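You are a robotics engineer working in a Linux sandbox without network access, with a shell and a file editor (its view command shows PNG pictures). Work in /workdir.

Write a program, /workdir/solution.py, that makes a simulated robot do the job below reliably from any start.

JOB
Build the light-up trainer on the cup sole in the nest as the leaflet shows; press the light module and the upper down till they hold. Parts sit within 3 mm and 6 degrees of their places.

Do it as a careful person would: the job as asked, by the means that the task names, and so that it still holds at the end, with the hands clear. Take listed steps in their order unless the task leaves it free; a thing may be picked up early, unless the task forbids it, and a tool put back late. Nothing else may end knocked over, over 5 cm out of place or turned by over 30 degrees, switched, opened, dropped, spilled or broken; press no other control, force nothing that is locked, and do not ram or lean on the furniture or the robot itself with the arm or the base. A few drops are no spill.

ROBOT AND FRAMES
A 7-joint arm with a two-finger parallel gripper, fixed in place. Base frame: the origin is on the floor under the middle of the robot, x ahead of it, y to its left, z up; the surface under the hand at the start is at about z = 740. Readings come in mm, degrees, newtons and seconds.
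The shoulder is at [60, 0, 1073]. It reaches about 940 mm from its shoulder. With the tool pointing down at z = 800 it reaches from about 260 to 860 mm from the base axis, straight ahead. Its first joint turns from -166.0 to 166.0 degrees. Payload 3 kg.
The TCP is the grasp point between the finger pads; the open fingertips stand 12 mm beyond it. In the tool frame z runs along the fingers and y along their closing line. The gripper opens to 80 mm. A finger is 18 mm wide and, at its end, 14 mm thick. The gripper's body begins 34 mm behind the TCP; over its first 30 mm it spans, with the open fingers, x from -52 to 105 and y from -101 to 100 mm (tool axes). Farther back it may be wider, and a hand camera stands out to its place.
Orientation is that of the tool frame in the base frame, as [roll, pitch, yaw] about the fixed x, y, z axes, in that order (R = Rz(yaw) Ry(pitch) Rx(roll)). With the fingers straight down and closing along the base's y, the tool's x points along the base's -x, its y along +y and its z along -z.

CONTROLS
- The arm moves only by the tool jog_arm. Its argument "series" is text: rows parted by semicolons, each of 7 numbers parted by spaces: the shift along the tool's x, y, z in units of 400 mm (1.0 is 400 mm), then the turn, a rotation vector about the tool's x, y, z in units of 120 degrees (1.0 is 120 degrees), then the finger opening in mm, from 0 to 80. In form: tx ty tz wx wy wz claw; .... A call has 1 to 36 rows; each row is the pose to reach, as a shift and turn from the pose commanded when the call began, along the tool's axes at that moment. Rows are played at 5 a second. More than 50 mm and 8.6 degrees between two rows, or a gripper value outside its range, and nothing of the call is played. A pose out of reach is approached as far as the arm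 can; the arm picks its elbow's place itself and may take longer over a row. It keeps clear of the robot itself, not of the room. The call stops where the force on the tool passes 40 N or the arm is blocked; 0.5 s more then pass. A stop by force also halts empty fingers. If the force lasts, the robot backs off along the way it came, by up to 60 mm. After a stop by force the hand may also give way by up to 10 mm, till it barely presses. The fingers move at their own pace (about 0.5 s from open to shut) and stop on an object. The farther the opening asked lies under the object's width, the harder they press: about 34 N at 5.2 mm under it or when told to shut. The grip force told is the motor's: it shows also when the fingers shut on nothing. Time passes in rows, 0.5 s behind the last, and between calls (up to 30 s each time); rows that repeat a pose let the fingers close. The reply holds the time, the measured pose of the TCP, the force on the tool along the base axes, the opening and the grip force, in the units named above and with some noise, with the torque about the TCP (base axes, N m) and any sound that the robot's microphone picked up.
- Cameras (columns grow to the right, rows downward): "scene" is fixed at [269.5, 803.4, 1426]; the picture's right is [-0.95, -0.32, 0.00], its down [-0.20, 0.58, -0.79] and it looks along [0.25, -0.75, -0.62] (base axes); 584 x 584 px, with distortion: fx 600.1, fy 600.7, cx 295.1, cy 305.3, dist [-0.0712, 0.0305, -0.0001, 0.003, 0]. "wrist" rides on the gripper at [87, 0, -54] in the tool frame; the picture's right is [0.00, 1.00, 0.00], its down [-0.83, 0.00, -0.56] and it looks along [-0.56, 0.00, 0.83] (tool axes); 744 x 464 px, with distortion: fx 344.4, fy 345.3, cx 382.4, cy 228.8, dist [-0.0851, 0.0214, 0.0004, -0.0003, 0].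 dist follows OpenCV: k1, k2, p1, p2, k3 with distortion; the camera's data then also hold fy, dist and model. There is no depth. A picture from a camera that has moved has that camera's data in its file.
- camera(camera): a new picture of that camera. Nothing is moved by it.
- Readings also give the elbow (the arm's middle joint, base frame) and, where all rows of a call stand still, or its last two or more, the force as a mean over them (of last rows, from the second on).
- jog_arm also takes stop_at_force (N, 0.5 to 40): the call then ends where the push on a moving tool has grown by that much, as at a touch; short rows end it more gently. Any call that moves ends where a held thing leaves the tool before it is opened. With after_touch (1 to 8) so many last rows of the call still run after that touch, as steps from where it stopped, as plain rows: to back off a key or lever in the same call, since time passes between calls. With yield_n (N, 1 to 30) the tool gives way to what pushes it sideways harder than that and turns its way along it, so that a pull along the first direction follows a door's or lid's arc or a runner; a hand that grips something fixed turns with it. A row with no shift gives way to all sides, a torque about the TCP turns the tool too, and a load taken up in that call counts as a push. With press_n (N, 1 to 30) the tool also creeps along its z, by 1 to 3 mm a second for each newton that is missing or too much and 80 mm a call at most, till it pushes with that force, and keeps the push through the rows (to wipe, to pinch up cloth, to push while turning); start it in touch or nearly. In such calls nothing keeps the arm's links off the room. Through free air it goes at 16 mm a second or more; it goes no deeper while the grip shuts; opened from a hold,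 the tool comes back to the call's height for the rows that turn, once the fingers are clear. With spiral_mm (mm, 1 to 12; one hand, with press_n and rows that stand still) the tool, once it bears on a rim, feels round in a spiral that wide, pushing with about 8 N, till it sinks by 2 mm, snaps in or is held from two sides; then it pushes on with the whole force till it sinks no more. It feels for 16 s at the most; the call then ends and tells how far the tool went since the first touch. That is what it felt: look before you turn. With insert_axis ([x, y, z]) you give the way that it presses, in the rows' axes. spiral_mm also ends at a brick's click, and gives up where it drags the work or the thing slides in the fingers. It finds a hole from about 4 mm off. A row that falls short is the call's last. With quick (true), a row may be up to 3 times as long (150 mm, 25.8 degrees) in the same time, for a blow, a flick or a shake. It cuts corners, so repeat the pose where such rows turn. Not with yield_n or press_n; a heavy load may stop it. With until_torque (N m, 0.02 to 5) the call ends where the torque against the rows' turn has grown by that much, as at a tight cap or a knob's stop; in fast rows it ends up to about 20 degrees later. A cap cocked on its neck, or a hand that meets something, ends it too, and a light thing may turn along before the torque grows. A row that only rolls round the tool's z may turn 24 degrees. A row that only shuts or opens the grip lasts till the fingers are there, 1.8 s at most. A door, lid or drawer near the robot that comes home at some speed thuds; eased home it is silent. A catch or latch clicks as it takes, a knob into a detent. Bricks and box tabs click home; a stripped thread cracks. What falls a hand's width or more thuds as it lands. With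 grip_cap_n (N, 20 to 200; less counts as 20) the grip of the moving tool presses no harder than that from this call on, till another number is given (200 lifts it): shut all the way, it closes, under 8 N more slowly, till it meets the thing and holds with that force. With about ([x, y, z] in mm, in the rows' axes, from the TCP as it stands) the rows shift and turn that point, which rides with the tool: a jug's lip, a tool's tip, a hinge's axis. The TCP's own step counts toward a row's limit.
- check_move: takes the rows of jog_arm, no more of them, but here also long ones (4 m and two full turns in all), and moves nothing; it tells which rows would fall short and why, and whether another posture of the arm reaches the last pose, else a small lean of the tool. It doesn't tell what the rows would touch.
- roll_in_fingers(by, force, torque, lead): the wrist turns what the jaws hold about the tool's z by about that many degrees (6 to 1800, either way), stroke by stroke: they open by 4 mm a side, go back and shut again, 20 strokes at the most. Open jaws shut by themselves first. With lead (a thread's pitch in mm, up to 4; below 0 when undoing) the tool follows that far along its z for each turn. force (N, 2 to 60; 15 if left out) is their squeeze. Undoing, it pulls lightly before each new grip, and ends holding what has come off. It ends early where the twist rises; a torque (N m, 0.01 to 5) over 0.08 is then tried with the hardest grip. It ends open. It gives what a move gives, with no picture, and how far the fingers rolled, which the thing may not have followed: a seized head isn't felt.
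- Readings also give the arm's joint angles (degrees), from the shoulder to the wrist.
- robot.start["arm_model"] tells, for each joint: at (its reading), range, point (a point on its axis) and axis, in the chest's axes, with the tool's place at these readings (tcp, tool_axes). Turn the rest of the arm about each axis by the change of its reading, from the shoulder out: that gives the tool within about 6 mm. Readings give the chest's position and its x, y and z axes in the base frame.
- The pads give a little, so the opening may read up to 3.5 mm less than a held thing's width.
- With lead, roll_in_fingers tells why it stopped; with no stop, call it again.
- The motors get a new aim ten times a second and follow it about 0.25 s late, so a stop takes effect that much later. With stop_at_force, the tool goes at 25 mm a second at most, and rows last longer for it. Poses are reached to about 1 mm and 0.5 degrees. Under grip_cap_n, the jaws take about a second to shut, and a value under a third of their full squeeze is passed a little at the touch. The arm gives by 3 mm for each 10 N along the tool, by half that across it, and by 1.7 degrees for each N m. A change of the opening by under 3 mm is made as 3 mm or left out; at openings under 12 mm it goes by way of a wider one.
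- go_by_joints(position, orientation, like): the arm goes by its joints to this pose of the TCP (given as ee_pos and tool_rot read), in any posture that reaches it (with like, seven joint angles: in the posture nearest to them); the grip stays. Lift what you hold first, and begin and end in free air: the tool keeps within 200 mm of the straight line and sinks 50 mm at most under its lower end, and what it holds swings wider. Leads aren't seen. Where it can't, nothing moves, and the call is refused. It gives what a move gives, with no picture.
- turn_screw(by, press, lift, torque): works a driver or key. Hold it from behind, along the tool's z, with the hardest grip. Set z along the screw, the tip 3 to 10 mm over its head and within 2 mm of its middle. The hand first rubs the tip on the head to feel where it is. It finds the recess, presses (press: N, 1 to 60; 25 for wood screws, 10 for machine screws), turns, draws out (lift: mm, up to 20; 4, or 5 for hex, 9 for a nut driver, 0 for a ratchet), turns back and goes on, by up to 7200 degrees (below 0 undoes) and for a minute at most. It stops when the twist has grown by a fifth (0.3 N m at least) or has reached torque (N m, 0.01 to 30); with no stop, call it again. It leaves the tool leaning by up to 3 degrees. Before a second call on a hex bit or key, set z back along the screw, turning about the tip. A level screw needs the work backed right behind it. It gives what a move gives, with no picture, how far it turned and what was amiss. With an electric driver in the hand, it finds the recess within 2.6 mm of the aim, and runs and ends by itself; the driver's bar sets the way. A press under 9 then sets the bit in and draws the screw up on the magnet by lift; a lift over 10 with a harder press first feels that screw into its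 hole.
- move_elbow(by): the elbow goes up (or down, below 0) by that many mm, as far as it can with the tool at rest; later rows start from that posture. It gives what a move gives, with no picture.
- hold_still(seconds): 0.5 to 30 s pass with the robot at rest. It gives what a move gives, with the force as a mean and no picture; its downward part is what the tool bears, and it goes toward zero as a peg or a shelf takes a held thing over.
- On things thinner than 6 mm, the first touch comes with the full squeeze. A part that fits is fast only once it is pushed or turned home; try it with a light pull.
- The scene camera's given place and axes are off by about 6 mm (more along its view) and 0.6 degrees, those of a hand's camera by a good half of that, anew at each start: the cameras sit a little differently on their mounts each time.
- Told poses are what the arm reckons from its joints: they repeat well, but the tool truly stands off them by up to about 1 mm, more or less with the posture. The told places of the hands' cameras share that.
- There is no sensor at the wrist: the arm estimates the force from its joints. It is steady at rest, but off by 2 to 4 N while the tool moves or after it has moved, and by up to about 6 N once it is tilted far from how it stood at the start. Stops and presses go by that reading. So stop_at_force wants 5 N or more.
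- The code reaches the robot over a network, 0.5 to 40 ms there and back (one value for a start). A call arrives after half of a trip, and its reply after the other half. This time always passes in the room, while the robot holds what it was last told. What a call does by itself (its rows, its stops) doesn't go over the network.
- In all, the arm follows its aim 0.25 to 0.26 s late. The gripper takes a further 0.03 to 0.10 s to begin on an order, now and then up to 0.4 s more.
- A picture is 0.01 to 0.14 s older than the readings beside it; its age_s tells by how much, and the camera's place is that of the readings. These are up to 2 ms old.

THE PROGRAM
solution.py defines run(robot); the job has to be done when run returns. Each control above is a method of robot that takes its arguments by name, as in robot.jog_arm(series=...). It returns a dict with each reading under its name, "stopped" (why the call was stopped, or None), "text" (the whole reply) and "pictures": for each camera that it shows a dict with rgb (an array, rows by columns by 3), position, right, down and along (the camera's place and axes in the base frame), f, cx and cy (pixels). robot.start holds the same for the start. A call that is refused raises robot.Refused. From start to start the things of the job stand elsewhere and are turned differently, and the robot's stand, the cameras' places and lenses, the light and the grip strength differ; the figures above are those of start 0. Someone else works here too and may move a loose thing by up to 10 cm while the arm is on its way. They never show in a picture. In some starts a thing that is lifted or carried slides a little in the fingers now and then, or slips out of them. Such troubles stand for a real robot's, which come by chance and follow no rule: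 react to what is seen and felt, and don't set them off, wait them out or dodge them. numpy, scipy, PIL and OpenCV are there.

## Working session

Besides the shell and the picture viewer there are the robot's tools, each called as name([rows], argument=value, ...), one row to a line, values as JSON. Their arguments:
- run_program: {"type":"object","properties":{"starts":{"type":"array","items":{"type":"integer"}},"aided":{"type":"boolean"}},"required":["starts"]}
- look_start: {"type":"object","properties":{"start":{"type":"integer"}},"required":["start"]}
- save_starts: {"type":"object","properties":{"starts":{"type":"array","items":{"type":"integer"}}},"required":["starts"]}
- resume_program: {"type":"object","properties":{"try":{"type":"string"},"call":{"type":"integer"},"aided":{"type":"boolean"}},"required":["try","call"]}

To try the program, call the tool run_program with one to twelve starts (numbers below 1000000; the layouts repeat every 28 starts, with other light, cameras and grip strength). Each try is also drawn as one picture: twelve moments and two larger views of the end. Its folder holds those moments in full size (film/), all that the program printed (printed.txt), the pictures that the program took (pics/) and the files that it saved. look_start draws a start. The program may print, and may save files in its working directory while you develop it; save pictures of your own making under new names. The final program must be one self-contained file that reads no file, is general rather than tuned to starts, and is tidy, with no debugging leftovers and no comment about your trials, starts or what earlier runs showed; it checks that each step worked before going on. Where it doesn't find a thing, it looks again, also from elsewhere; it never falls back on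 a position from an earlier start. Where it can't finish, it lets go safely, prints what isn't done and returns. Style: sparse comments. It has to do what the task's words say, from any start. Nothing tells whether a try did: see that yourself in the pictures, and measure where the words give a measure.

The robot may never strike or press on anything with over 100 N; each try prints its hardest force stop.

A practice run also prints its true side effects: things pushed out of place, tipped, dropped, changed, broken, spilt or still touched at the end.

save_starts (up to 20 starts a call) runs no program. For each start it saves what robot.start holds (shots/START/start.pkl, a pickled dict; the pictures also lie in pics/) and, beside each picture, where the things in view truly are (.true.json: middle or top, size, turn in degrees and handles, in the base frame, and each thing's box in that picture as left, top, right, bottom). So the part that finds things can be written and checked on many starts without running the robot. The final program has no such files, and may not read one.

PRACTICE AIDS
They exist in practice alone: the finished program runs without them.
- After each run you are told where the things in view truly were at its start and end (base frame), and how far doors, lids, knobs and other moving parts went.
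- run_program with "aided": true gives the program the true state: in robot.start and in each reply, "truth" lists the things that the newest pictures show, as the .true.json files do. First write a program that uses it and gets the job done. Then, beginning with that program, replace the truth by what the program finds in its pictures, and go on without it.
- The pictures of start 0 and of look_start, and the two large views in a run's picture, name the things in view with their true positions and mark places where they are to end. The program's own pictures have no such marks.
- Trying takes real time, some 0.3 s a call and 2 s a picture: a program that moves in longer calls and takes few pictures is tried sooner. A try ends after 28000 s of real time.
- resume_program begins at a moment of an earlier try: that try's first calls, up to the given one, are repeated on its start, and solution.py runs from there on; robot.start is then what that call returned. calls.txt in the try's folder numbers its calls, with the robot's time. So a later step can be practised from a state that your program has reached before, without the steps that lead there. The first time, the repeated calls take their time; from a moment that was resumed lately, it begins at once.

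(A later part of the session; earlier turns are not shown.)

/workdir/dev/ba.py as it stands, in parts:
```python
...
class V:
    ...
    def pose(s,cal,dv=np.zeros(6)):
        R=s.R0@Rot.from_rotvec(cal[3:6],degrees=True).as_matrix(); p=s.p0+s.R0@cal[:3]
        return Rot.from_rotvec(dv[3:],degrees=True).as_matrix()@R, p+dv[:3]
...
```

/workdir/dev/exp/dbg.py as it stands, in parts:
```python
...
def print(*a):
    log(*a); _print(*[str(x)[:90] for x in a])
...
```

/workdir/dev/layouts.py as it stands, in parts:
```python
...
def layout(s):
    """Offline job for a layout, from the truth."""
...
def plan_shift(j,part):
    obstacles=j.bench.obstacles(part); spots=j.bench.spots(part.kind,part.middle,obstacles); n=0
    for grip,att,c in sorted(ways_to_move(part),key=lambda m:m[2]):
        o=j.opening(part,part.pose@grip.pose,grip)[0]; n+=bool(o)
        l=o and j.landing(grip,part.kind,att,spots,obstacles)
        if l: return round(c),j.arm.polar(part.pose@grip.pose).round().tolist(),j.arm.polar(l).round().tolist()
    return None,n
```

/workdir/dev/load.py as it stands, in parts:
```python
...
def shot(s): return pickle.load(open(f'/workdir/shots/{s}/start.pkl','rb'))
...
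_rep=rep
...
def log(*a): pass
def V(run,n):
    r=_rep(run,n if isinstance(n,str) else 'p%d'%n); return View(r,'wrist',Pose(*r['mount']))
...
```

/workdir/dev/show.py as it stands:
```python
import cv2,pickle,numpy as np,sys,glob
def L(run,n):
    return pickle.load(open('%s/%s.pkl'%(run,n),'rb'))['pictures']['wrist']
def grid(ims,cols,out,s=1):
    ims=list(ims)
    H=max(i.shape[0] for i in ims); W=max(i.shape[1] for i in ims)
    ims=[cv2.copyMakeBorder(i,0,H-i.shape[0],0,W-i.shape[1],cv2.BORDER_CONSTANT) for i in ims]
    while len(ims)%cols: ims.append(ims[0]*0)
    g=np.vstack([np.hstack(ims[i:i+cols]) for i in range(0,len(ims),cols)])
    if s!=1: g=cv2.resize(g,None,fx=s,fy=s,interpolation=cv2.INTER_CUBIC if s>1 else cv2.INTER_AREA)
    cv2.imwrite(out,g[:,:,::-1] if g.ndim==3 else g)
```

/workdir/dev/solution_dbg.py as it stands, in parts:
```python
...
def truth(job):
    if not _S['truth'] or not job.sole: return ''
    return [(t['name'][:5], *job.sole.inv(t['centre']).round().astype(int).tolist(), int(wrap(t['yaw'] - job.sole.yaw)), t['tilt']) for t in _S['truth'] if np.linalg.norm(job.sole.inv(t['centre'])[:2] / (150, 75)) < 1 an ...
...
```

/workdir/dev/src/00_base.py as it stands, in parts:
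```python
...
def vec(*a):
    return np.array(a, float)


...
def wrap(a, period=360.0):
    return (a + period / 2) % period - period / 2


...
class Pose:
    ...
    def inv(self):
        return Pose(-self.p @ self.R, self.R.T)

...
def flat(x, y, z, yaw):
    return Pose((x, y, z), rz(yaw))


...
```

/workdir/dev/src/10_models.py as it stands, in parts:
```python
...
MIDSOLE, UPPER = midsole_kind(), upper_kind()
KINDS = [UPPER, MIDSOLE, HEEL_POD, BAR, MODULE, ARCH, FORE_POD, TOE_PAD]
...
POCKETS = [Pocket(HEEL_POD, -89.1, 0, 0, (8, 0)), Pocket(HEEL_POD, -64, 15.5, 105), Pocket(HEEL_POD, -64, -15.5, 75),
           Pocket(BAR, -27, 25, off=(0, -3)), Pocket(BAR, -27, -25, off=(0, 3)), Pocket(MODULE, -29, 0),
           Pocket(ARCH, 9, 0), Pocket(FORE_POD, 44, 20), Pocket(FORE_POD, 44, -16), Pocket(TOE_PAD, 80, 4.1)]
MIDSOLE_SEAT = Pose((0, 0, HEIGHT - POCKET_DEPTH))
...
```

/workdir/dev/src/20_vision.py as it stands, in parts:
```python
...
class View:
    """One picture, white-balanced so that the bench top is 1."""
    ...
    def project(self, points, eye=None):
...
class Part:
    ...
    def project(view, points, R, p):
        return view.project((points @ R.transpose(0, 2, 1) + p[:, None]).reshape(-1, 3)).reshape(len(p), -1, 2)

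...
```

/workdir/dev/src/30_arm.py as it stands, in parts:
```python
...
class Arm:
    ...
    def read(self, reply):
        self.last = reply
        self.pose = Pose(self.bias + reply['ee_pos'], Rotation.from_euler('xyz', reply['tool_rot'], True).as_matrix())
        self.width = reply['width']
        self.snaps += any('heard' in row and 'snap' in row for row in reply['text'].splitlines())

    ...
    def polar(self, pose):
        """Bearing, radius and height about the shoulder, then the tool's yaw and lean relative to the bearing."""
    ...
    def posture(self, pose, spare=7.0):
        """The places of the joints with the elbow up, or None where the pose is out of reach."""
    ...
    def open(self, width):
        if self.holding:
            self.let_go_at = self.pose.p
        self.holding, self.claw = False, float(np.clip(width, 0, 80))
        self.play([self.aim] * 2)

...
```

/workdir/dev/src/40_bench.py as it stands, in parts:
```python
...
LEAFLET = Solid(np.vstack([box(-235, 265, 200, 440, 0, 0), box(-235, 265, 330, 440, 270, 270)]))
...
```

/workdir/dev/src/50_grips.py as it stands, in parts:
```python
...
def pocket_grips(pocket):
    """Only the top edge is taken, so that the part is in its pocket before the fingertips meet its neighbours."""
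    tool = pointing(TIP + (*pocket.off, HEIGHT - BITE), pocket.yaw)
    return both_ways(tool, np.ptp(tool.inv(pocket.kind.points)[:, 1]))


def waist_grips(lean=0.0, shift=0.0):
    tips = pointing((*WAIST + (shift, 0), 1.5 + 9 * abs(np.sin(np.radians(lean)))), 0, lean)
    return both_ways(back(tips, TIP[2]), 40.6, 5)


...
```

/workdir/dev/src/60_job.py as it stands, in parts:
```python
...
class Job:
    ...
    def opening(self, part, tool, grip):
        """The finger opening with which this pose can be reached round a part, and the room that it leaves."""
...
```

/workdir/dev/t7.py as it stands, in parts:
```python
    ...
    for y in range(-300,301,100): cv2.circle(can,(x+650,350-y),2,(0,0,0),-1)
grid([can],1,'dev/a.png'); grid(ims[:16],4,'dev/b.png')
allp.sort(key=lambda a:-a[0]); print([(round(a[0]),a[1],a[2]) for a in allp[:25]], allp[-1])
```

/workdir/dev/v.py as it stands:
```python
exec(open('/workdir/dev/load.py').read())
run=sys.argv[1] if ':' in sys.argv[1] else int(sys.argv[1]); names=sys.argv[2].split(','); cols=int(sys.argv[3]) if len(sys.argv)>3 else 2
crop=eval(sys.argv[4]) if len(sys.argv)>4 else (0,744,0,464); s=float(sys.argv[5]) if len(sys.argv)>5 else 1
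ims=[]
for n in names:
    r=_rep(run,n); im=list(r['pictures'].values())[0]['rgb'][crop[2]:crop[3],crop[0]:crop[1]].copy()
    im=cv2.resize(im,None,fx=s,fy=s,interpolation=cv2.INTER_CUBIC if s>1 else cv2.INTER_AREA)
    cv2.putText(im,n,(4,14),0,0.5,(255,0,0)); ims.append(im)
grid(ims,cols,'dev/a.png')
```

```bash
cd /workdir; grep -v 'examine\|track\|survey' runs/031_start6/log.txt | cut -c1-230 | sed -n '25,125p'
```

```text
  204 p35 last look heel pod (-0.3 0.0 -0.7 | 0.0 0.6 0.0) [1.   1.   0.66] opening 36.1
  214 p36 gripped 17.5 held (0.4 0.0 -0.1 | 0.0 0.0 0.0) seen (0.3 0.0 -0.1 | 0.0 0.6 0.0) 0.79 N 29.3
  234 p38 last look heel pod (0.3 -0.4 0.0 | 0.0 0.0 0.0) [1.   1.   0.82] opening 36.0
  241 p39 gripped 18.2 held (-0.1 0.0 0.1 | 0.0 0.0 0.0) seen (-0.4 0.0 -1.2 | 0.0 2.1 -0.0) 0.69 N 21.4
  249 p40 hover heel pod slide [-0.02 -0.    0.23] -1.0 0.66 18.2 21.5
  256 p40 lower [0. 0.] [0.33 0.33 3.57] tip 8.26
  265 p40 felt [-64.   15.5   8.4] -0.74
  269 p41 sits heel pod (-0.8 0.6 0.0 | 0.0 0.0 0.0) 0.69 1.0 [('heel ', -65, 17, 1, 26, 180), ('heel ', -89, 1, 1, 127, 180), ('cup s', 0, 2, 5, 0, 0)]
  277 p43 last look heel pod (-0.5 -0.3 0.0 | 0.0 0.0 0.0) [1.   1.   0.95] opening 36.0
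  284 p44 gripped 17.5 held (0.2 0.0 -0.0 | 0.0 0.0 0.0) seen (-0.0 0.0 -1.3 | 0.0 1.6 0.0) 0.84 N 28.8
  292 p45 hover heel pod slide [0.01 0.   0.11] 0.6 0.66 17.5 29.1
  305 p45 lower [0. 0.] [-0.51 -0.18  3.33] tip 7.88
  314 p45 felt [-64.  -15.5   8.4] -1.12
  318 p46 sits heel pod (-0.8 0.1 0.0 | 0.0 0.0 0.0) 0.64 0.99 [('heel ', -64, -14, 1, -14, 0), ('heel ', -64, 17, 1, 26, 180), ('heel ', -89, 1, 1, 127, 180), ('cup s', 0, 2, 5, 0, 0)]
  323 p48 last look light bar (0.0 -0.4 0.0 | 0.0 0.0 -0.3) [0.92 1.   0.69] opening 46.0
  331 p49 gripped 28.7 held (-0.1 0.0 -0.2 | 0.0 0.0 0.0) seen (0.3 -0.0 -0.1 | -0.0 -3.0 -0.0) 0.83 N 23.7
  335 p50 hover light bar slide [-0.01 -0.   -0.05] 4.3 0.74 28.7 23.5
  344 p50 lower [0. 0.] [-0.32 -0.02  3.48] tip 7.87
  351 p50 felt [-27.   22.    8.4] -0.63
  355 p51 sits light bar (-0.1 0.5 0.0 | 0.0 0.0 0.3) 0.97 1.0 [('light', -27, 27, 1, -179, 0), ('cup s', 1, 2, 5, 0, 0)]
  362 p53 last look light bar (-0.4 -0.4 0.0 | 0.0 0.0 1.0) [0.9  1.   0.73] opening 46.0
  373 p54 gripped 28.7 held (0.0 0.0 -0.2 | 0.0 0.0 0.0) seen (0.3 0.0 0.2 | 0.0 -1.8 -0.0) 0.95 N 23.9
  380 p55 hover light bar slide [ 0.01 -0.    0.33] -1.0 0.9 28.7 23.6
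  388 p55 lower [0. 0.] [-0.02  0.01  5.64] tip 10.0
  395 p55 lower [1.2 0. ] [1.61 0.22 5.54] tip 9.9
  406 p55 lower [0.6 1. ] [0.2  1.35 5.34] tip 9.7
  415 p55 lower [-0.6  1. ] [-0.58  1.14  5.54] tip 9.9
  425 p55 lower [-1.2  0. ] [-0.87 -0.27  5.64] tip 10.0
  435 p55 lower [-0.6 -1. ] [-0.38 -0.91  5.44] tip 9.8
  443 p55 lower [ 0.6 -1. ] [ 0.19 -0.77  5.74] tip 10.1
  454 p55 lower [0. 0.] [-0.8   0.37  5.24] tip 9.6
  461 p55 felt [-27.  -22.    8.4] 4.7
  465 p56 sits light bar (-0.1 -1.6 0.0 | 0.0 0.0 -2.3) 0.51 0.88 [('light', -27, -27, 5, 176, 33), ('light', -27, 25, 1, 179, 0), ('cup s', 1, 0, 5, 0, 0)]
  465 p56 Trouble: the light bar does not sit right
  465 p56   at (-0.7 -28.3 104.3 | 179.7 -26.1 90.0) 0.0 None [('light', -27, -27, 5, 176, 33), ('light', -27, 25, 1, 179, 0), ('cup s', 1, 0, 5, 0, 0)]
  477 p59 strays [((326.1 572.5 760.5 | -28.4 -0.4 132.7), 0.89)]
  477 p59 search light bar ((-27.3 -23.9 -1.0 | -28.4 -0.4 177.5), array([-27.41, -27.43,   5.62]), False) [('light', -27, -27, 5, 176, 33), ('light', -27, 25, 1, 179, 0), ('cup s', 1, 0, 5, 0, 0)]
  477 p59 shift light bar [ 65. 634. 783. -21.   0.   0.] [ 71. 524. 764. -57.   0.   0.]
  481 p60 last look light bar (-0.5 0.6 0.3 | -0.1 2.0 -3.8) [0.6  0.03 0.54] opening 35.2
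  488 p61 gripped 28.4 held (0.2 0.0 -0.1 | 0.0 0.0 0.0) seen (0.2 -0.0 -0.1 | -0.0 0.0 0.0) 0.0 N 29.3
  504 p62 shift light bar [ 71. 525. 757. -35.  16.  23.] [ 70. 515. 765.  56.  28. -19.]
  507 p63 last look light bar (0.1 0.0 -0.1 | 0.0 0.0 0.0) [1.   1.   0.94] opening 43.9
  515 p63 missed 23.4 32.855697575425665
  517 p63 Trouble: the fingers missed the light bar
  517 p63   at (-37.7 -123.4 35.4 | 179.9 -28.1 -99.2) 43.6 None [('light', -27, 25, 1, 179, 0), ('cup s', 1, 0, 5, 0, 0)]
  519 p64 shift light bar [ 71. 519. 757. -35.  16.  23.] [ 70. 515. 764.  56.  28. -19.]
  523 p65 last look light bar (0.4 0.0 0.1 | 0.0 -0.4 -0.0) [1.  1.  0.9] opening 48.6
  533 p65 missed 23.4 32.587664022012376
  535 p65 Trouble: the fingers missed the light bar
  535 p65   at (-34.3 -129.0 35.3 | 179.9 -28.1 -99.9) 48.5 None [('light', -27, 25, 1, 179, 0), ('cup s', 1, 0, 5, 0, 0)]
  537 p66 shift light bar [ 71. 509. 755. 109.  14.   5.] [ 72. 517. 759. 108. -45. -14.]
  545 p67 last look light bar (0.3 0.0 -1.7 | 0.0 -0.3 -0.0) [0.92 1.   0.5 ] opening 48.8
  551 p68 gripped 31.7 held (-0.3 0.0 -0.2 | 0.0 0.0 0.0) seen (-0.8 0.0 -2.0 | -0.0 3.0 -0.0) 0.8 N 22.9
  566 p69 shift light bar [ 71. 525. 754. 119.   0.   0.] [ 71. 520. 754. 119.   0.   0.]
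  570 p70 last look light bar (0.0 0.0 -0.1 | 0.0 -0.3 -0.0) [0.92 1.   0.83] opening 46.2
  578 p71 gripped 28.7 held (0.2 0.0 0.0 | 0.0 0.0 0.0) seen (-0.3 -0.0 -0.8 | 0.0 3.2 -0.0) 1.0 N 28.5
  590 p72 shift light bar [ 71. 521. 754. 119.   0.   0.] [ 71. 520. 754. 119.   0.   0.]
  594 p73 last look light bar (-0.1 0.0 -0.5 | 0.0 -0.6 -0.0) [0.92 1.   0.86] opening 46.1
  603 p74 gripped 29.0 held (0.1 0.0 -0.1 | 0.0 0.0 0.0) seen (-0.5 -0.0 -0.8 | 0.0 3.7 0.0) 0.92 N 23.7
  616 p75 shift light bar [ 71. 520. 754. 119.  -0.   0.] [ 71. 520. 754. 119.  -0.   0.]
  620 p76 last look light bar (-0.1 0.0 -0.0 | 0.0 -0.2 -0.0) [0.92 1.   0.87] opening 46.0
  631 p77 gripped 29.0 held (0.2 0.0 -0.2 | 0.0 0.0 0.0) seen (-0.3 -0.0 -1.1 | -0.0 3.2 0.0) 0.92 N 23.3
  643 p78 shift light bar [ 71. 520. 754. 119.  -0.   0.] [ 71. 520. 754. 119.  -0.   0.]
  647 p79 last look light bar (-0.1 0.0 -0.4 | 0.0 -0.4 -0.0) [0.92 1.   0.63] opening 46.0
  654 p80 gripped 28.7 held (-0.2 0.0 -0.0 | 0.0 0.0 0.0) seen (-0.7 0.0 -0.6 | -0.0 3.4 0.0) 0.99 N 28.4
  663 p80 Trouble: the light bar cannot be brought into a good place
  663 p80   at (-40.3 -150.3 41.5 | 180.0 -0.1 54.6) 45.9 None [('light', -27, 25, 1, 179, 0), ('cup s', 1, 0, 5, 0, 0)]
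  666 p81 shift light bar [ 71. 520. 754. 119.   0.   0.] [ 71. 520. 754. 119.   0.   0.]
  670 p82 last look light bar (0.1 0.0 -0.1 | 0.0 -0.4 -0.0) [0.91 1.   0.67] opening 46.0
  678 p83 gripped 29.0 held (0.1 0.0 0.3 | 0.0 0.0 0.0) seen (-0.4 -0.0 -0.4 | 0.0 3.4 -0.0) 0.99 N 23.3
  691 p84 shift light bar [ 71. 518. 755.  29.   7. -13.] [ 71. 519. 755.  59.  13.  -8.]
  697 p85 last look light bar (1.6 0.0 0.2 | 0.0 0.1 0.0) [1.   1.   0.74] opening 31.1
  706 p86 gripped 13.9 held (-0.3 0.0 0.3 | 0.0 0.0 0.0) seen (-0.4 0.0 0.4 | 0.0 0.8 0.0) 0.83 N 23.7
  721 p87 shift light bar [ 71. 517. 754.  59.   0.   0.] [ 71. 520. 754.  59.   0.   0.]
  724 p88 last look light bar (0.9 0.0 0.0 | 0.0 -0.4 -0.0) [0.98 1.   0.76] opening 31.3
  732 p89 gripped 14.2 held (0.3 0.0 -0.2 | 0.0 0.0 0.0) seen (0.0 -0.0 -0.3 | -0.0 1.9 0.0) 0.88 N 23.5
  744 p90 shift light bar [ 71. 520. 754. -31.   0.   0.] [ 71. 520. 754.  59.   0.   0.]
  750 p91 last look light bar (0.1 0.0 0.6 | 0.0 -0.3 -0.0) [0.9 1.  0.9] opening 46.2
  761 p92 gripped 28.7 held (-0.0 0.0 -0.2 | 0.0 0.0 0.0) seen (-0.6 -0.0 -0.7 | -0.0 4.0 0.0) 1.0 N 28.0
  777 p93 shift light bar [ 71. 517. 756.  37.  17. -22.] [ 72. 524. 760.  66. -40.  18.]
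  782 p94 last look light bar (0.7 0.0 -2.4 | 0.0 0.4 0.0) [0.94 1.   0.85] opening 48.8
  790 p95 gripped 31.4 held (-0.0 0.0 0.3 | 0.0 0.0 0.0) seen (-0.8 -0.0 -0.4 | 0.0 5.3 0.0) 0.45 N 28.8
  804 p95 Trouble: the light bar cannot be brought into a good place
  804 p95   at (-85.1 -153.3 34.1 | -179.6 -44.1 2.4) 48.5 None [('light', -27, 25, 1, 179, 0), ('cup s', 1, 0, 5, 0, 0)]
  809 p97 last look light bar (-0.3 -0.3 0.0 | 0.0 0.0 -0.1) [0.86 1.   0.68] opening 46.0
  820 p98 gripped 28.7 held (0.1 0.0 -0.1 | 0.0 0.0 0.0) seen (0.6 -0.0 0.0 | 0.0 -3.7 -0.0) 0.96 N 28.4
  827 p99 hover light bar slide [-0.    0.    0.27] -1.1 0.96 28.7 28.8
  835 p99 lower [0. 0.] [ 0.17 -0.01  4.74] tip 9.25
  845 p99 lower [1.2 0. ] [ 0.88 -0.02  5.54] tip 10.05
  852 p99 lower [0.6 1. ] [0.89 1.25 5.04] tip 9.55
  862 p99 lower [-0.6  1. ] [-0.39  0.98  5.24] tip 9.75
  869 p99 lower [-1.2  0. ] [-1.31  0.63  5.14] tip 9.65
  877 p99 lower [-0.6 -1. ] [-0.47 -0.51  3.84] tip 8.35
  886 p99 felt [-27.  -22.    8.4] -0.75
  890 p100 sits light bar (-1.0 -0.1 0.0 | 0.0 0.0 0.2) 0.72 0.94 [('light', -27, -24, 1, 0, 0), ('light', -27, 26, 1, 179, 0), ('cup s', 0, 2, 5, 0, 0)]
  899 p102 last look light module (-0.1 -0.7 0.0 | 0.0 0.0 -0.1) [0.85 1.   0.71] opening 44.0
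  906 p103 gripped 27.1 held (-0.1 0.0 0.2 | 0.0 0.0 0.0) seen (-0.0 0.0 -0.2 | -0.0 -0.9 0.0) 0.59 N 28.3
  914 p104 hover light module slide [ 0.   -0.    0.15] 0.2 0.4 27.1 29.2
  928 p104 lower [0. 0.] [-0.32  0.42  1.36] tip 6.16
  936 p104 felt [-29.    0.    8.4] 1.66
  937 p104 press 12 [-29.79   0.58   9.76] 0
```

```bash
cd /workdir; cat > dev/t27.py <<'E'
exec(open('/workdir/dev/load.py').read())
import re
for s in (1,2,3,6,8,21,23):
    print('==',s,[l for l in open(f'/workdir/runs/031_start{s}/log.txt') if 'calibrated' in l][0][19:].strip())
    for l in open(f'/workdir/runs/031_start{s}/log.txt'):
        m=re.match(r'\s*\d+ p(\d+) felt \[(.*)\] (\S+)',l)
        if m:
            r=_rep(f'31:{s}','p'+m[1]); print('  ',m[2][:12],m[3],np.round(r['joint angles']).astype(int))
E
python dev/t27.py
```

```text
== 1 (-1.2 -0.1 -8.5 | 0.3 0.1 0.2) (468.5 465.3 761.2 | 0.0 0.0 -44.9) 0.07674063617520874
   -86.1   0.   -0.47 [ 40  35  16 109 -16  37 -70]
   -64.   15.5  -0.41 [ 50  36   4 106  -4  38  -4]
   -64.  -15.5  -0.8 [ 56  32  -1 114   1  34  24]
   -27.   22.   -0.76 [ 48  36   4 106  -3  38   7]
   -27.  -22.   -0.62 [ 33  32  18 116 -16  34  17]
   -29.    0.   1.65 [ 35  35  16 111 -16  37  16]
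   9.  0.  8.4 -0.84 [ 49  33  -1 112   1  35   2]
   44.  20.   8 -0.94 [ 46  36  -2 107   1  37  -1]
    44.  -16.   -0.71 [ 48  31  -3 116   3  33  -2]
   80.   4.1  8 -0.91 [  28   35   14  110  -14   36 -175]
   65.   0.  16 -0.65 [ 64  34 -15 111  14  36  84]
   -70.    0.   -0.65 [ 64  34 -15 111  14  36  84]
   -50.    0.   2.0 [ 66  24 -12 109   7  48   5]
== 2 (-0.5 -2.1 -1.2 | 0.3 -0.2 0.5) (539.7 393.6 760.6 | 0.0 0.0 -45.4) 0.17585266522224277
   -86.1   0.   -0.11 [ 32  34  14 112 -14  36 -79]
   -64.   15.5  0.35 [ 42  35   3 108  -3  37 -12]
   -64.  -15.5  -0.39 [ 48  31  -2 115   2  34  14]
   -27.   22.   0.73 [ 43  36  -1 106   1  38  -4]
   -27.  -22.   0.59 [ 42  30   0 117   0  33  -3]
   -29.    0.   2.1 [ 41  33   1 112  -1  35  -2]
   9.  0.  8.4 0.58 [ 29  34  10 111 -10  36   1]
   44.  20.   8 -0.36 [ 24  38  12 105 -11  39  -2]
    44.  -16.   -0.16 [ 24  33  12 114 -11  35  -2]
   80.   4.1  8 0.37 [ 22  36  10 107 -10  38  -6]
   65.   0.  16 -0.15 [ 49  34 -10 111   9  36  79]
   -70.    0.   0.05 [ 49  34 -10 111   9  36  79]
   -50.    0.   2.92 [ 46  22  -1 111   0  46   0]
== 3 (0.4 -2.9 -2.7 | 0.1 -0.1 -0.4) (610.2 47.0 761.1 | 0.0 0.0 -89.8) 0.11556868706396238
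   -86.1   0.   -0.58 [ 10  26   2 124  -1  30 -77]
   -64.   15.5  -0.67 [  7  28   4 121  -3  31  -2]
   -64.  -15.5  0.25 [ 14  24  -2 128   1  28  26]
   -27.   22.   -0.22 [  9  28  -2 121   2  30   6]
   -27.  -22.   0.19 [ 12  23  -4 130   3  28   6]
   -29.    0.   1.93 [ 12  26  -4 126   3  29   6]
   9.  0.  8.4 -0.44 [  8  25  -4 126   4  29   1]
   44.  20.   8 -0.65 [  4  27  -4 122   4  31  -2]
    44.  -16.   -0.79 [  4  23  -3 130   2  27  -2]
   80.   4.1  8 0.02 [  1  26  -4 126   4  29  -7]
   65.   0.  16 -0.81 [ 24  27 -18 126  16  29  84]
   -70.    0.   0.49 [ 24  27 -18 126  16  29  84]
   -50.    0.   2.68 [ 21  14 -10 124   3  42   9]
== 6 (-4.9 0.6 9.0 | -0.1 0.0 0.1) (362.0 570.3 761.5 | 0.0 0.0 -44.9) 0.17103208381638033
   -86.1   0.   -0.33 [ 59  41  10  98 -10  42 -61]
   -64.   15.5  -0.74 [  58   43   10   95  -11   44 -167]
   -64.  -15.5  -1.12 [  60   38    8  103   -8   40 -138]
   -27.   22.   -0.63 [  54   42   10   97  -10   42 -156]
   -27.  -22.   4.7 [  54   36   11  108  -11   37 -153]
   -27.  -22.   -0.75 [  60   35    6  108   -6   37 -156]
   -29.    0.   1.66 [  56   38    9  103   -9   39 -155]
   9.  0.  8.4 -0.62 [ 58  36   4 106  -4  38  18]
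   44.  20.   8 -0.74 [ 55  38   3 103  -2  39  14]
    44.  -16.   -0.66 [ 55  33   4 111  -4  35  16]
   80.   4.1  8 -0.89 [ 60  35  -5 108   5  37   7]
   65.   0.  16 -0.87 [ 68  37  -5 105   5  38 -76]
   -70.    0.   -0.37 [ 68  37  -5 105   5  38 -76]
== 8 (-0.6 -2.2 3.0 | -0.3 -0.5 0.2) (709.8 97.1 761.2 | 0.0 0.0 -90.5) 0.17989677004159593
   -86.1   0.   0.19 [ 20  41  -6  98   6  42 101]
   -64.   15.5  -0.43 [  4  43  11  94 -11  44   6]
   -64.  -15.5  0.33 [ 11  38   4 103  -3  39  32]
   -27.   22.   -0.26 [18 43 -9 94  9 44  6]
   -27.  -22.   -0.21 [  7  36   4 106  -4  38  14]
   -29.    0.   2.04 [  8  39   3 101  -3  40  14]
   9.  0.  8.4 -0.39 [  6  38   2 102  -3  40  11]
   44.  20.   8 -0.47 [ 3 40  2 98 -2 41  7]
    44.  -16.   0.3 [  -7   36   12  107  -12   37 -167]
   80.   4.1  8 -0.19 [  -3   38    5  103   -5   40 -175]
   65.   0.  16 -0.11 [ 19  39 -11 102  11  40 -88]
   -70.    0.   0.69 [ 19  39 -11 102  11  40 -88]
   -50.    0.   3.01 [   0   31   16   98  -11   52 -159]
== 21 (4.8 2.5 -1.3 | -0.1 -0.4 0.4) (396.5 535.0 760.9 | 0.0 0.0 -45.9) 0.21617243661245755
   -86.1   0.   -0.59 [ 62  38   2 103  -2  39 -69]
   -64.   15.5  -1.05 [ 60  39   3 101  -2  40   5]
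   -64.  -15.5  -0.78 [ 66  35  -3 108   3  37  33]
   -64.  -15.5  -1.08 [59 34  2 96 12 62 40]
   -27.   22.   -1.14 [ 61  39  -1 102   1  40  14]
   -27.  -22.   -0.87 [ 55  33   6 112  -5  36  20]
   -29.    0.   1.23 [ 55  36   6 107  -6  38  20]
   9.  0.  8.4 -0.89 [ 47  35  10 109 -10  37  20]
   44.  20.   8 -1.11 [ 44  37  10 105 -10  39  15]
    44.  -16.   -1.27 [ 44  32  10 114 -10  35  16]
   80.   4.1  8 -0.98 [ 52  34  -2 111   2  36   5]
   80.   4.1  8 -0.8 [  37   24   14  120  -36   28 -110]
== 23 (2.4 2.5 -3.1 | -0.5 -0.3 0.5) (433.7 500.6 760.9 | 0.0 0.0 -45.4) 0.12862255286685975
   -86.1   0.   -0.38 [ 57  36   3 107  -2  37 -74]
   -64.   15.5  0.41 [ 66  38  -8 104   8  39  -6]
   -64.  -15.5  0.53 [ 65  34  -6 111   5  35  27]
   -27.   22.   0.79 [ 55  37   0 104   0  38  11]
   -27.  -22.   0.57 [ 47  32   9 114  -8  34  17]
   -29.    0.   2.15 [ 47  35   9 109  -9  37  17]
   9.  0.  8.4 0.68 [ 58  34  -5 110   5  36   5]
   44.  20.   8 -0.24 [ 54  36  -4 106   4  37   2]
    44.  -16.   -0.22 [ 54  31  -4 115   4  34   2]
   80.   4.1  8 0.66 [  38   23    9  120  -32   27 -113]
```

```bash
cd /workdir; grep -v 'track\|survey' runs/031_start6/log.txt | cut -c1-230 | sed -n '1,34p'; echo ...; grep -v 'track\|survey' runs/031_start6/log.txt | cut -c1-230 | tail -42 | head -22
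```

```text
    4 p1 nest 0.80355453 (356.5 570.8 761.6 | 0.0 0.0 -44.0)
   23 p6 calibrated (-4.9 0.6 9.0 | -0.1 0.0 0.1) (362.0 570.3 761.5 | 0.0 0.0 -44.9) 0.17103208381638033
   59 p15 examine heel pod [((466.2 425.9 740.0 | 0.0 0.0 -18.5), 0.94)]
   62 p16 last look heel pod (-0.4 -0.2 0.0 | 0.0 0.0 0.0) [1. 1. 1.] opening 36.0
   74 p17 gripped 17.5 held (-0.1 0.0 -0.2 | 0.0 0.0 0.0) seen (0.1 0.0 -2.2 | 0.0 -1.0 -0.0) 0.75 N 29.0
   79 p17 Trouble: the part left the fingers
   79 p17   at (-5.5 1.8 66.1 | 179.9 -0.1 -8.2) 10.9 stopped in row 11: the held thing left the tool; the commanded pose is now the measured one [('cup s', 1, 2, 5, 0, 0)]
   92 p20 strays [((404.5 526.9 762.7 | -1.1 -0.7 -82.6), 0.95)]
   92 p20 search heel pod ((60.7 -0.7 1.3 | -1.1 -0.7 -37.7), array([60.75, -0.53,  8.76]), False) [('heel ', 61, 0, 7, 155, 180), ('cup s', 1, 2, 5, 0, 0)]
   92 p20 shift heel pod [ 57. 630. 779.  69.  -0.  -0.] [ 62. 487. 757. -56.   0.   0.]
   97 p21 last look heel pod (0.0 -0.2 -0.0 | 0.0 0.0 0.0) [1.   1.   0.65] opening 25.2
  104 p22 gripped 18.2 held (0.0 0.0 -0.3 | 0.0 0.0 0.0) seen (-0.6 -0.0 0.4 | -0.0 4.2 0.0) 0.55 N 28.8
  122 p23 examine heel pod [((292.6 429.1 740.0 | 0.0 0.0 23.6), 0.95)]
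  125 p24 last look heel pod (-0.4 -0.2 0.0 | 0.0 0.0 0.0) [1.  1.  0.9] opening 36.0
  132 p25 gripped 17.5 held (0.2 0.0 -0.2 | 0.0 0.0 0.0) seen (0.1 0.0 -1.2 | -0.0 0.8 -0.0) 0.96 N 29.1
  140 p26 hover heel pod slide [ 0.01 -0.   -0.2 ] 0.6 0.98 17.5 28.9
  148 p26 lower [0. 0.] [-0.21  0.34 -0.96] tip 3.47
  158 p26 felt [-86.1   0.    8.4] -0.33
  164 p27 sits heel pod (0.0 -0.9 0.0 | 0.0 0.0 0.0) 0.59 0.96 [('heel ', -88, -1, 1, 129, 180), ('cup s', 2, 1, 5, 0, 0)]
  167 p28 examine heel pod [((674.9 314.0 740.0 | 0.0 0.0 22.9), 0.96)]
  170 p29 last look heel pod (-0.5 0.2 0.0 | 0.0 0.0 0.0) [1.   1.   0.95] opening 36.0
  180 p30 gripped 17.5 held (-0.1 0.0 0.3 | 0.0 0.0 0.0) seen (-0.4 -0.0 -0.7 | 0.0 1.7 -0.0) 0.74 N 29.3
  183 p30 Trouble: the part left the fingers
  183 p30   at (342.8 55.3 67.0 | -180.0 0.1 -107.2) 10.9 stopped in row 6: the held thing left the tool; the commanded pose is now the measured one [('heel ', -88, -1, 1, 129, 180), ('cup s', 2, 1, 5, 0, 0)]
  196 p33 strays [((679.8 366.8 750.1 | -88.1 41.2 -73.2), 0.96)]
  196 p33 search heel pod ((368.8 81.1 -11.3 | -88.1 41.2 -28.2), array([372.51,  87.62, -11.15]), True) [('heel ', -88, -1, 1, 129, 180), ('cup s', 2, 1, 5, 0, 0)]
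  199 p34 examine heel pod [((679.5 366.8 750.0 | 90.0 0.0 106.5), 0.81)]
  199 p34 shift heel pod [ 30. 731. 764. 166.   4.  15.] [ 29. 667. 761. 137. -32. -34.]
  204 p35 last look heel pod (-0.3 0.0 -0.7 | 0.0 0.6 0.0) [1.   1.   0.66] opening 36.1
  214 p36 gripped 17.5 held (0.4 0.0 -0.1 | 0.0 0.0 0.0) seen (0.3 0.0 -0.1 | 0.0 0.6 0.0) 0.79 N 29.3
  230 p37 examine heel pod [((649.0 324.2 740.0 | 0.0 0.0 -15.4), 0.96), ((461.4 183.8 740.0 | 0.0 0.0 15.1), 0.96)]
  234 p38 last look heel pod (0.3 -0.4 0.0 | 0.0 0.0 0.0) [1.   1.   0.82] opening 36.0
  241 p39 gripped 18.2 held (-0.1 0.0 0.1 | 0.0 0.0 0.0) seen (-0.4 0.0 -1.2 | 0.0 2.1 -0.0) 0.69 N 21.4
  249 p40 hover heel pod slide [-0.02 -0.    0.23] -1.0 0.66 18.2 21.5
...
 1240 p138 hover midsole slide [-0.   -0.    0.15] 0.2 0.17 35.0 23.9
 1248 p138 lower [0. 0.] [-0.2  0.6  0.1] tip 9.73
 1261 p138 felt [65.   0.  16.4] -0.87
 1269 p138 felt [-70.    0.   16.4] -0.37
 1273 p139 sits midsole (-0.4 -0.3 0.0 | 0.0 0.0 0.1) 0.63 1.0 [('midso', 1, 2, 13, 0, 0), ('cup s', 1, 1, 5, 0, 0)]
 1279 p140 examine lasted upper [((294.8 745.6 780.5 | 96.0 -5.4 137.5), 0.94)]
 1289 p141   refined (295.4 740.4 786.1 | 103.6 -1.4 140.1)
 1289 p141 Trouble: the lasted upper cannot be taken where it lies
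 1289 p141   at (-136.1 125.7 192.5 | 179.8 -32.0 164.9) 0.0 None [('midso', 1, 2, 13, 0, 0), ('cup s', 1, 1, 5, 0, 0)]
 1301 p143 examine lasted upper [((295.1 745.6 780.5 | 96.0 -5.4 137.5), 0.92)]
 1311 p144   refined (295.4 740.2 785.4 | 103.5 -1.1 140.2)
 1311 p144 Trouble: the lasted upper cannot be taken where it lies
 1311 p144   at (-136.3 126.4 192.8 | -179.9 -32.1 164.5) 0.0 None [('midso', 1, 2, 13, 0, 0), ('cup s', 1, 1, 5, 0, 0)]
 1322 p146 examine lasted upper [((295.2 745.6 780.5 | 96.0 -5.4 137.5), 0.93)]
 1333 p147   refined (295.3 740.3 785.0 | 103.3 -1.2 140.1)
 1333 p147 Trouble: the lasted upper cannot be taken where it lies
 1333 p147   at (-136.6 126.4 192.3 | 179.9 -32.0 164.8) 0.0 None [('midso', 1, 2, 13, 0, 0), ('cup s', 1, 1, 5, 0, 0)]
 1344 p149 examine lasted upper [((295.1 745.5 780.5 | 96.0 -5.4 137.5), 0.93)]
 1355 p150   refined (295.4 740.3 785.4 | 103.5 -1.3 140.1)
 1355 p150 Trouble: the lasted upper cannot be taken where it lies
 1355 p150   at (-135.7 126.0 192.3 | -179.8 -32.0 164.7) 0.0 None [('midso', 1, 2, 13, 0, 0), ('cup s', 1, 1, 5, 0, 0)]
 1367 p152 examine lasted upper [((295.0 745.7 780.5 | 96.0 -5.4 137.5), 0.93)]
```

```bash
cd /workdir; cat > dev/t28.py <<'E'
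exec(open('/workdir/dev/layouts.py').read())
for s in range(28):
    j=layout(s); T=truth(s); u=[t for t in T if t['name']=='lasted upper']
    print(s,'upper',[(np.round(t['centre']).tolist(),t['tilt'],round(np.linalg.norm(vec(*t['centre'][:2])-(60,0)))) for t in u],'n',len(j.bench.loose),'odd',[(t['name'],t['centre'][2],t['tilt']) for t in T if t['name'] in [k.name for k in KINDS[1:]] and (t['tilt']>3 or t['centre'][2]>749)])
E
python dev/t28.py
```

```text
0 upper [([675.0, 348.0, 774.0], 96, 707)] n 12 odd []
1 upper [([299.0, 783.0, 774.0], 96, 819)] n 12 odd []
2 upper [([620.0, 528.0, 774.0], 96, 770)] n 12 odd []
3 upper [([828.0, 422.0, 774.0], 96, 876)] n 12 odd []
4 upper [([-335.0, 560.0, 774.0], 96, 685)] n 12 odd []
5 upper [([875.0, -332.0, 774.0], 96, 880)] n 12 odd []
6 upper [([332.0, 783.0, 771.0], 105, 829)] n 12 odd []
7 upper [([340.0, 733.0, 774.0], 96, 785)] n 12 odd []
8 upper [([815.0, 393.0, 774.0], 96, 851)] n 12 odd []
9 upper [([790.0, 247.0, 774.0], 96, 771)] n 12 odd []
10 upper [([716.0, 415.0, 774.0], 96, 776)] n 12 odd []
11 upper [([413.0, 684.0, 774.0], 96, 770)] n 12 odd []
12 upper [([391.0, 809.0, 774.0], 96, 874)] n 12 odd []
13 upper [([273.0, 803.0, 774.0], 96, 831)] n 12 odd []
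14 upper [([165.0, 875.0, 774.0], 96, 881)] n 12 odd []
15 upper [([321.0, 787.0, 774.0], 96, 829)] n 12 odd []
16 upper [([347.0, 837.0, 774.0], 96, 885)] n 12 odd []
17 upper [([306.0, 794.0, 774.0], 96, 831)] n 12 odd []
18 upper [([739.0, 372.0, 774.0], 96, 774)] n 12 odd []
19 upper [([787.0, 445.0, 774.0], 96, 852)] n 12 odd []
20 upper [([229.0, 827.0, 774.0], 96, 844)] n 12 odd []
21 upper [([281.0, 825.0, 774.0], 96, 854)] n 12 odd []
22 upper [([687.0, 448.0, 774.0], 96, 771)] n 12 odd []
23 upper [([349.0, 738.0, 773.0], 100, 793)] n 12 odd []
24 upper [([446.0, 764.0, 774.0], 96, 856)] n 12 odd []
25 upper [([747.0, 396.0, 774.0], 96, 793)] n 12 odd []
26 upper [([396.0, 693.0, 774.0], 96, 770)] n 12 odd []
27 upper [([342.0, 798.0, 774.0], 96, 846)] n 12 odd []
```

```bash
cd /workdir; cat > dev/t29.py <<'E'
exec(open('/workdir/dev/load.py').read())
ims=[]
for n in (16,24,38,43,17,25,39,44):
    v=V('31:6',n); im=v.pic['rgb'][170:330,300:460] if n in (16,24,38,43) else v.pic['rgb'][290:450,300:460]
    im=cv2.resize(im,None,fx=2.3,fy=2.3,interpolation=cv2.INTER_CUBIC); cv2.putText(im,str(n),(4,14),0,0.5,(255,0,0)); ims.append(im)
grid(ims,4,'dev/b.png')
E
python dev/t29.py; python dev/v.py 31:6 p140,p141 2
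```

```text
(no output)
```

View /workdir/dev/b.png

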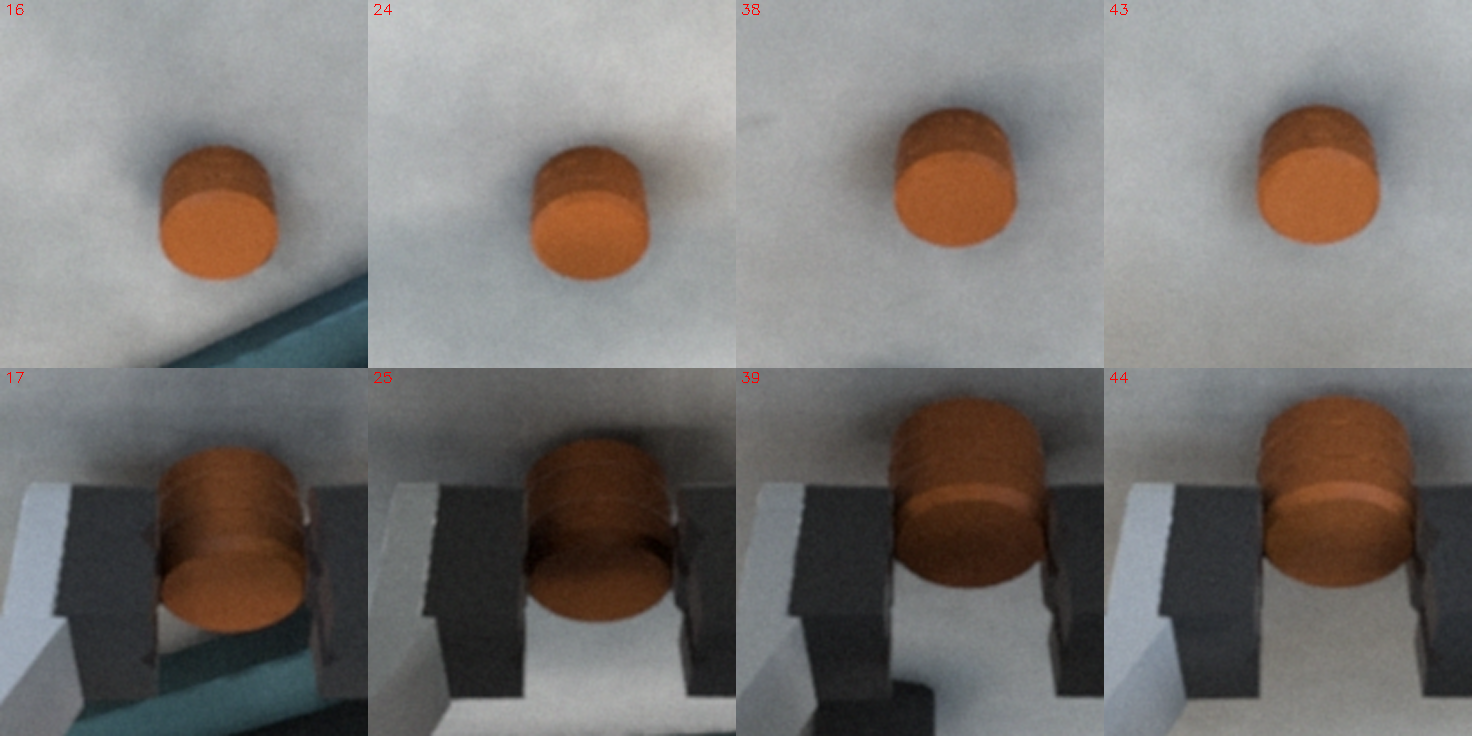

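View /workdir/dev/a.png

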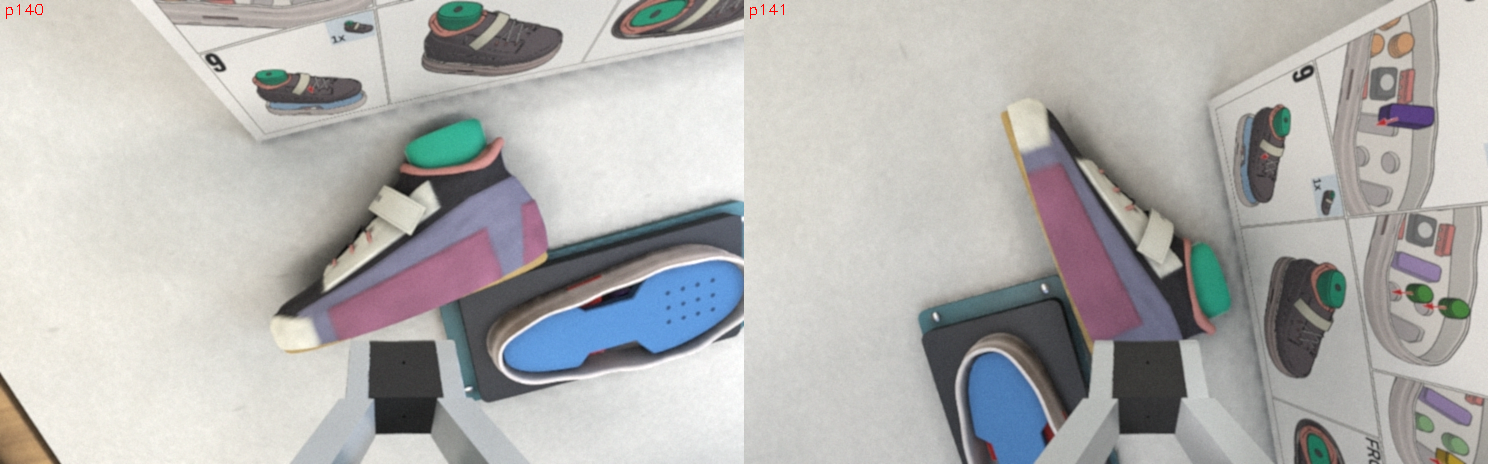

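```bash
cd /workdir; cat > dev/t30.py <<'E'
exec(open('/workdir/dev/layouts.py').read())
def direct(j,part,grips,seat):
    grips=[g for g in grips if j.arm.posture(seat@g.pose,12)] or grips
    return any(j.opening(part,part.pose@flat(0,0,0,spin)@g.pose,g)[0] for g,spin in product(grips,range(0,360,part.kind.period or 15)))
for s in map(int,sys.argv[1:]):
    j=layout(s); out=[]
    for p in POCKETS+[None]:
        kind=p.kind if p else MIDSOLE
        part=[q for q in j.bench.loose if q.kind is kind][0]
        if not direct(j,part,pocket_grips(p) if p else waist_grips(),j.sole@(p.seat if p else MIDSOLE_SEAT)):
            r=plan_shift(j,part)
            out.append((kind.name,round(j.arm.polar(Pose(part.middle))[1]),r[0] if r[0] is not None else ('FAIL',r[1],j.bench.frame.inv(part.middle).round().tolist(),round(wrap(part.pose.yaw-j.bench.frame.yaw)))))
        j.bench.loose.remove(part)
    print(s,out,flush=True)
E
(python dev/t30.py $(seq 0 13) > dev/o1.txt & python dev/t30.py $(seq 14 27) > dev/o2.txt; wait); cat dev/o1.txt dev/o2.txt; grep -v 'track\|survey' runs/031_start14/log.txt | cut -c1-200 | tail -8;  grep -v 'track\|survey' runs/031_start19/log.txt | cut -c1-200 | tail -8
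```

```text
0 [('heel pod', 752, 15), ('light bar', 544, 0), ('toe pad', 683, 0)]
1 [('heel pod', 653, 35), ('heel pod', 539, 48), ('light module', 540, 0), ('arch support', 780, 28), ('toe pad', 811, 28)]
2 [('light module', 651, 125), ('arch support', 829, 38), ('midsole', 813, 15)]
3 [('heel pod', 808, 65)]
4 [('light bar', 696, 340), ('toe pad', 760, 0)]
5 [('arch support', 825, 15)]
6 [('toe pad', 760, 0)]
7 [('heel pod', 843, 15), ('toe pad', 813, 15)]
8 [('heel pod', 810, 15), ('light bar', 774, 0), ('toe pad', 813, 15)]
9 [('forefoot pod', 807, 15)]
10 [('light bar', 505, 0)]
11 [('light bar', 534, 116)]
12 [('heel pod', 823, 15), ('light bar', 803, 15), ('arch support', 883, 38)]
13 [('heel pod', 801, 15), ('heel pod', 823, 28), ('midsole', 752, 32)]
14 [('heel pod', 843, ('FAIL', 0, [291.0, 225.0, 8.0], 15)), ('toe pad', 768, 28)]
15 [('heel pod', 876, 48), ('heel pod', 804, 15), ('arch support', 821, 15)]
16 [('light bar', 530, 200)]
17 [('light bar', 759, 0), ('forefoot pod', 828, 15)]
18 [('heel pod', 830, 15), ('light module', 328, 15)]
19 [('heel pod', 300, 15), ('light module', 775, ('FAIL', 0, [266.0, 207.0, 8.0], 100)), ('toe pad', 727, 0)]
20 [('heel pod', 785, 15), ('light bar', 870, ('FAIL', 0, [255.0, 262.0, 8.0], -143)), ('light bar', 755, 28), ('toe pad', 768, 28)]
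21 [('arch support', 759, 0)]
22 [('light bar', 838, 152)]
23 [('light bar', 760, 0), ('arch support', 769, 0)]
24 [('heel pod', 816, 15), ('toe pad', 846, 28)]
25 [('heel pod', 794, 16), ('heel pod', 803, 15), ('light bar', 768, 0)]
26 [('light bar', 816, 15), ('light bar', 744, 15), ('arch support', 765, 15), ('toe pad', 802, 15)]
27 [('light bar', 852, 158), ('arch support', 808, 15), ('toe pad', 589, 0)]
  130 p25   at (316.5 196.7 86.9 | 179.8 -32.0 135.1) 0.0 None [('heel ', -88, -1, 1, -136, 0), ('cup s', 1, 1, 5, 0, 0)]
  133 p26 examine heel pod [((690.5 559.1 740.0 | 0.0 0.0 -13.1), 0.98)]
  133 p26 Trouble: the heel pod cannot be taken where it lies
  133 p26   at (316.5 196.7 86.8 | 179.8 -32.0 135.1) 0.0 None [('heel ', -88, -1, 1, -136, 0), ('cup s', 1, 1, 5, 0, 0)]
  135 p27 examine heel pod [((690.6 559.1 740.0 | 0.0 0.0 -16.1), 0.98)]
  135 p27 Trouble: the heel pod cannot be taken where it lies
  135 p27   at (316.4 196.7 86.9 | 179.8 -32.0 135.1) 0.0 None [('heel ', -88, -1, 1, -136, 0), ('cup s', 1, 1, 5, 0, 0)]
  138 p27 Not done: fitting the heel pod, fitting the heel pod, fitting the light bar, fitting the light bar, fitting the light module, fitting the arch support, fitting the forefoot pod, fitting the 
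  359 p49   at (244.6 176.9 84.0 | 179.9 -31.8 60.5) 0.0 None [('light', -27, -25, 1, 0, 0), ('light', -27, 25, 1, 0, 0), ('cup s', 1, 0, 5, 0, 0)]
  362 p50 examine light module [((816.4 -167.7 740.0 | 0.0 0.0 8.9), 0.79)]
  362 p50 Trouble: the light module cannot be taken where it lies
  362 p50   at (244.6 176.9 84.0 | 179.9 -31.8 60.5) 0.0 None [('light', -27, -25, 1, 0, 0), ('light', -27, 25, 1, 0, 0), ('cup s', 1, 0, 5, 0, 0)]
  364 p51 examine light module [((816.4 -167.7 740.0 | 0.0 0.0 8.9), 0.79)]
  364 p51 Trouble: the light module cannot be taken where it lies
  364 p51   at (244.6 176.9 84.0 | 179.9 -31.8 60.5) 0.0 None [('light', -27, -25, 1, 0, 0), ('light', -27, 25, 1, 0, 0), ('cup s', 1, 0, 5, 0, 0)]
  366 p51 Not done: fitting the light module, fitting the arch support, fitting the forefoot pod, fitting the forefoot pod, fitting the toe pad, fitting the midsole, fitting the upper
```

```bash
cd /workdir; cat > dev/t31.py <<'E'
exec(open('/workdir/dev/layouts.py').read())
ims=[]
def wire(v,im,P,c):
    for a,b in combinations(range(len(P)),2):
        if np.sum(abs(P0[a]-P0[b])>1)<=2 and (abs(P0[a][0]-P0[b][0])<1 or np.all(abs(P0[a][1:]-P0[b][1:])<1)):
            uv=v.project(np.linspace(P[a],P[b],20)); cv2.polylines(im,[np.int32(uv)],False,c,1,cv2.LINE_AA)
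P0=LEAFLET.points
for s,n in ((14,26),(19,50)):
    j=layout(s); v=V(f'31:{s}',n); im=v.pic['rgb'].copy(); wire(v,im,j.bench.frame(P0),(255,0,0)); ims.append(im)
for s in (14,19,20,12):
    j=layout(s); v=View(shot(s),'scene'); im=v.pic['rgb'].copy(); wire(v,im,j.bench.frame(P0),(255,0,0)); ims.append(cv2.resize(im[60:424],(744,464)))
grid(ims,2,'dev/a.png')
for s in range(28):
    j=layout(s); print(s,[(t['name'],j.bench.frame.inv(t['centre']).round().tolist(),np.round(t['size']).tolist(),round(wrap(t['yaw']-j.bench.frame.yaw)),t['tilt']) for t in truth(s) if 'leaf' in t['name'] or 'stand' in t['name']], round(wrap(j.sole.yaw-j.bench.frame.yaw)))
print(set(t['name'] for t in truth(0)))
E
python dev/t31.py
```

```text
0 [] 0
1 [] 0
2 [] 0
3 [] 0
4 [] 0
5 [] 0
6 [] 0
7 [] 0
8 [] 0
9 [] 0
10 [] 0
11 [] 0
12 [] 0
13 [] 0
14 [] 0
15 [] 0
16 [] 0
17 [] 0
18 [] 0
19 [] 0
20 [] 0
21 [] 0
22 [] 0
23 [] 0
24 [] 0
25 [] 0
26 [] 0
27 [] 0
{'light bar', 'heel pod', 'side ring', 'midsole', 'lasted upper', 'arch support', 'toe pad', 'light module', 'forefoot pod'}
```

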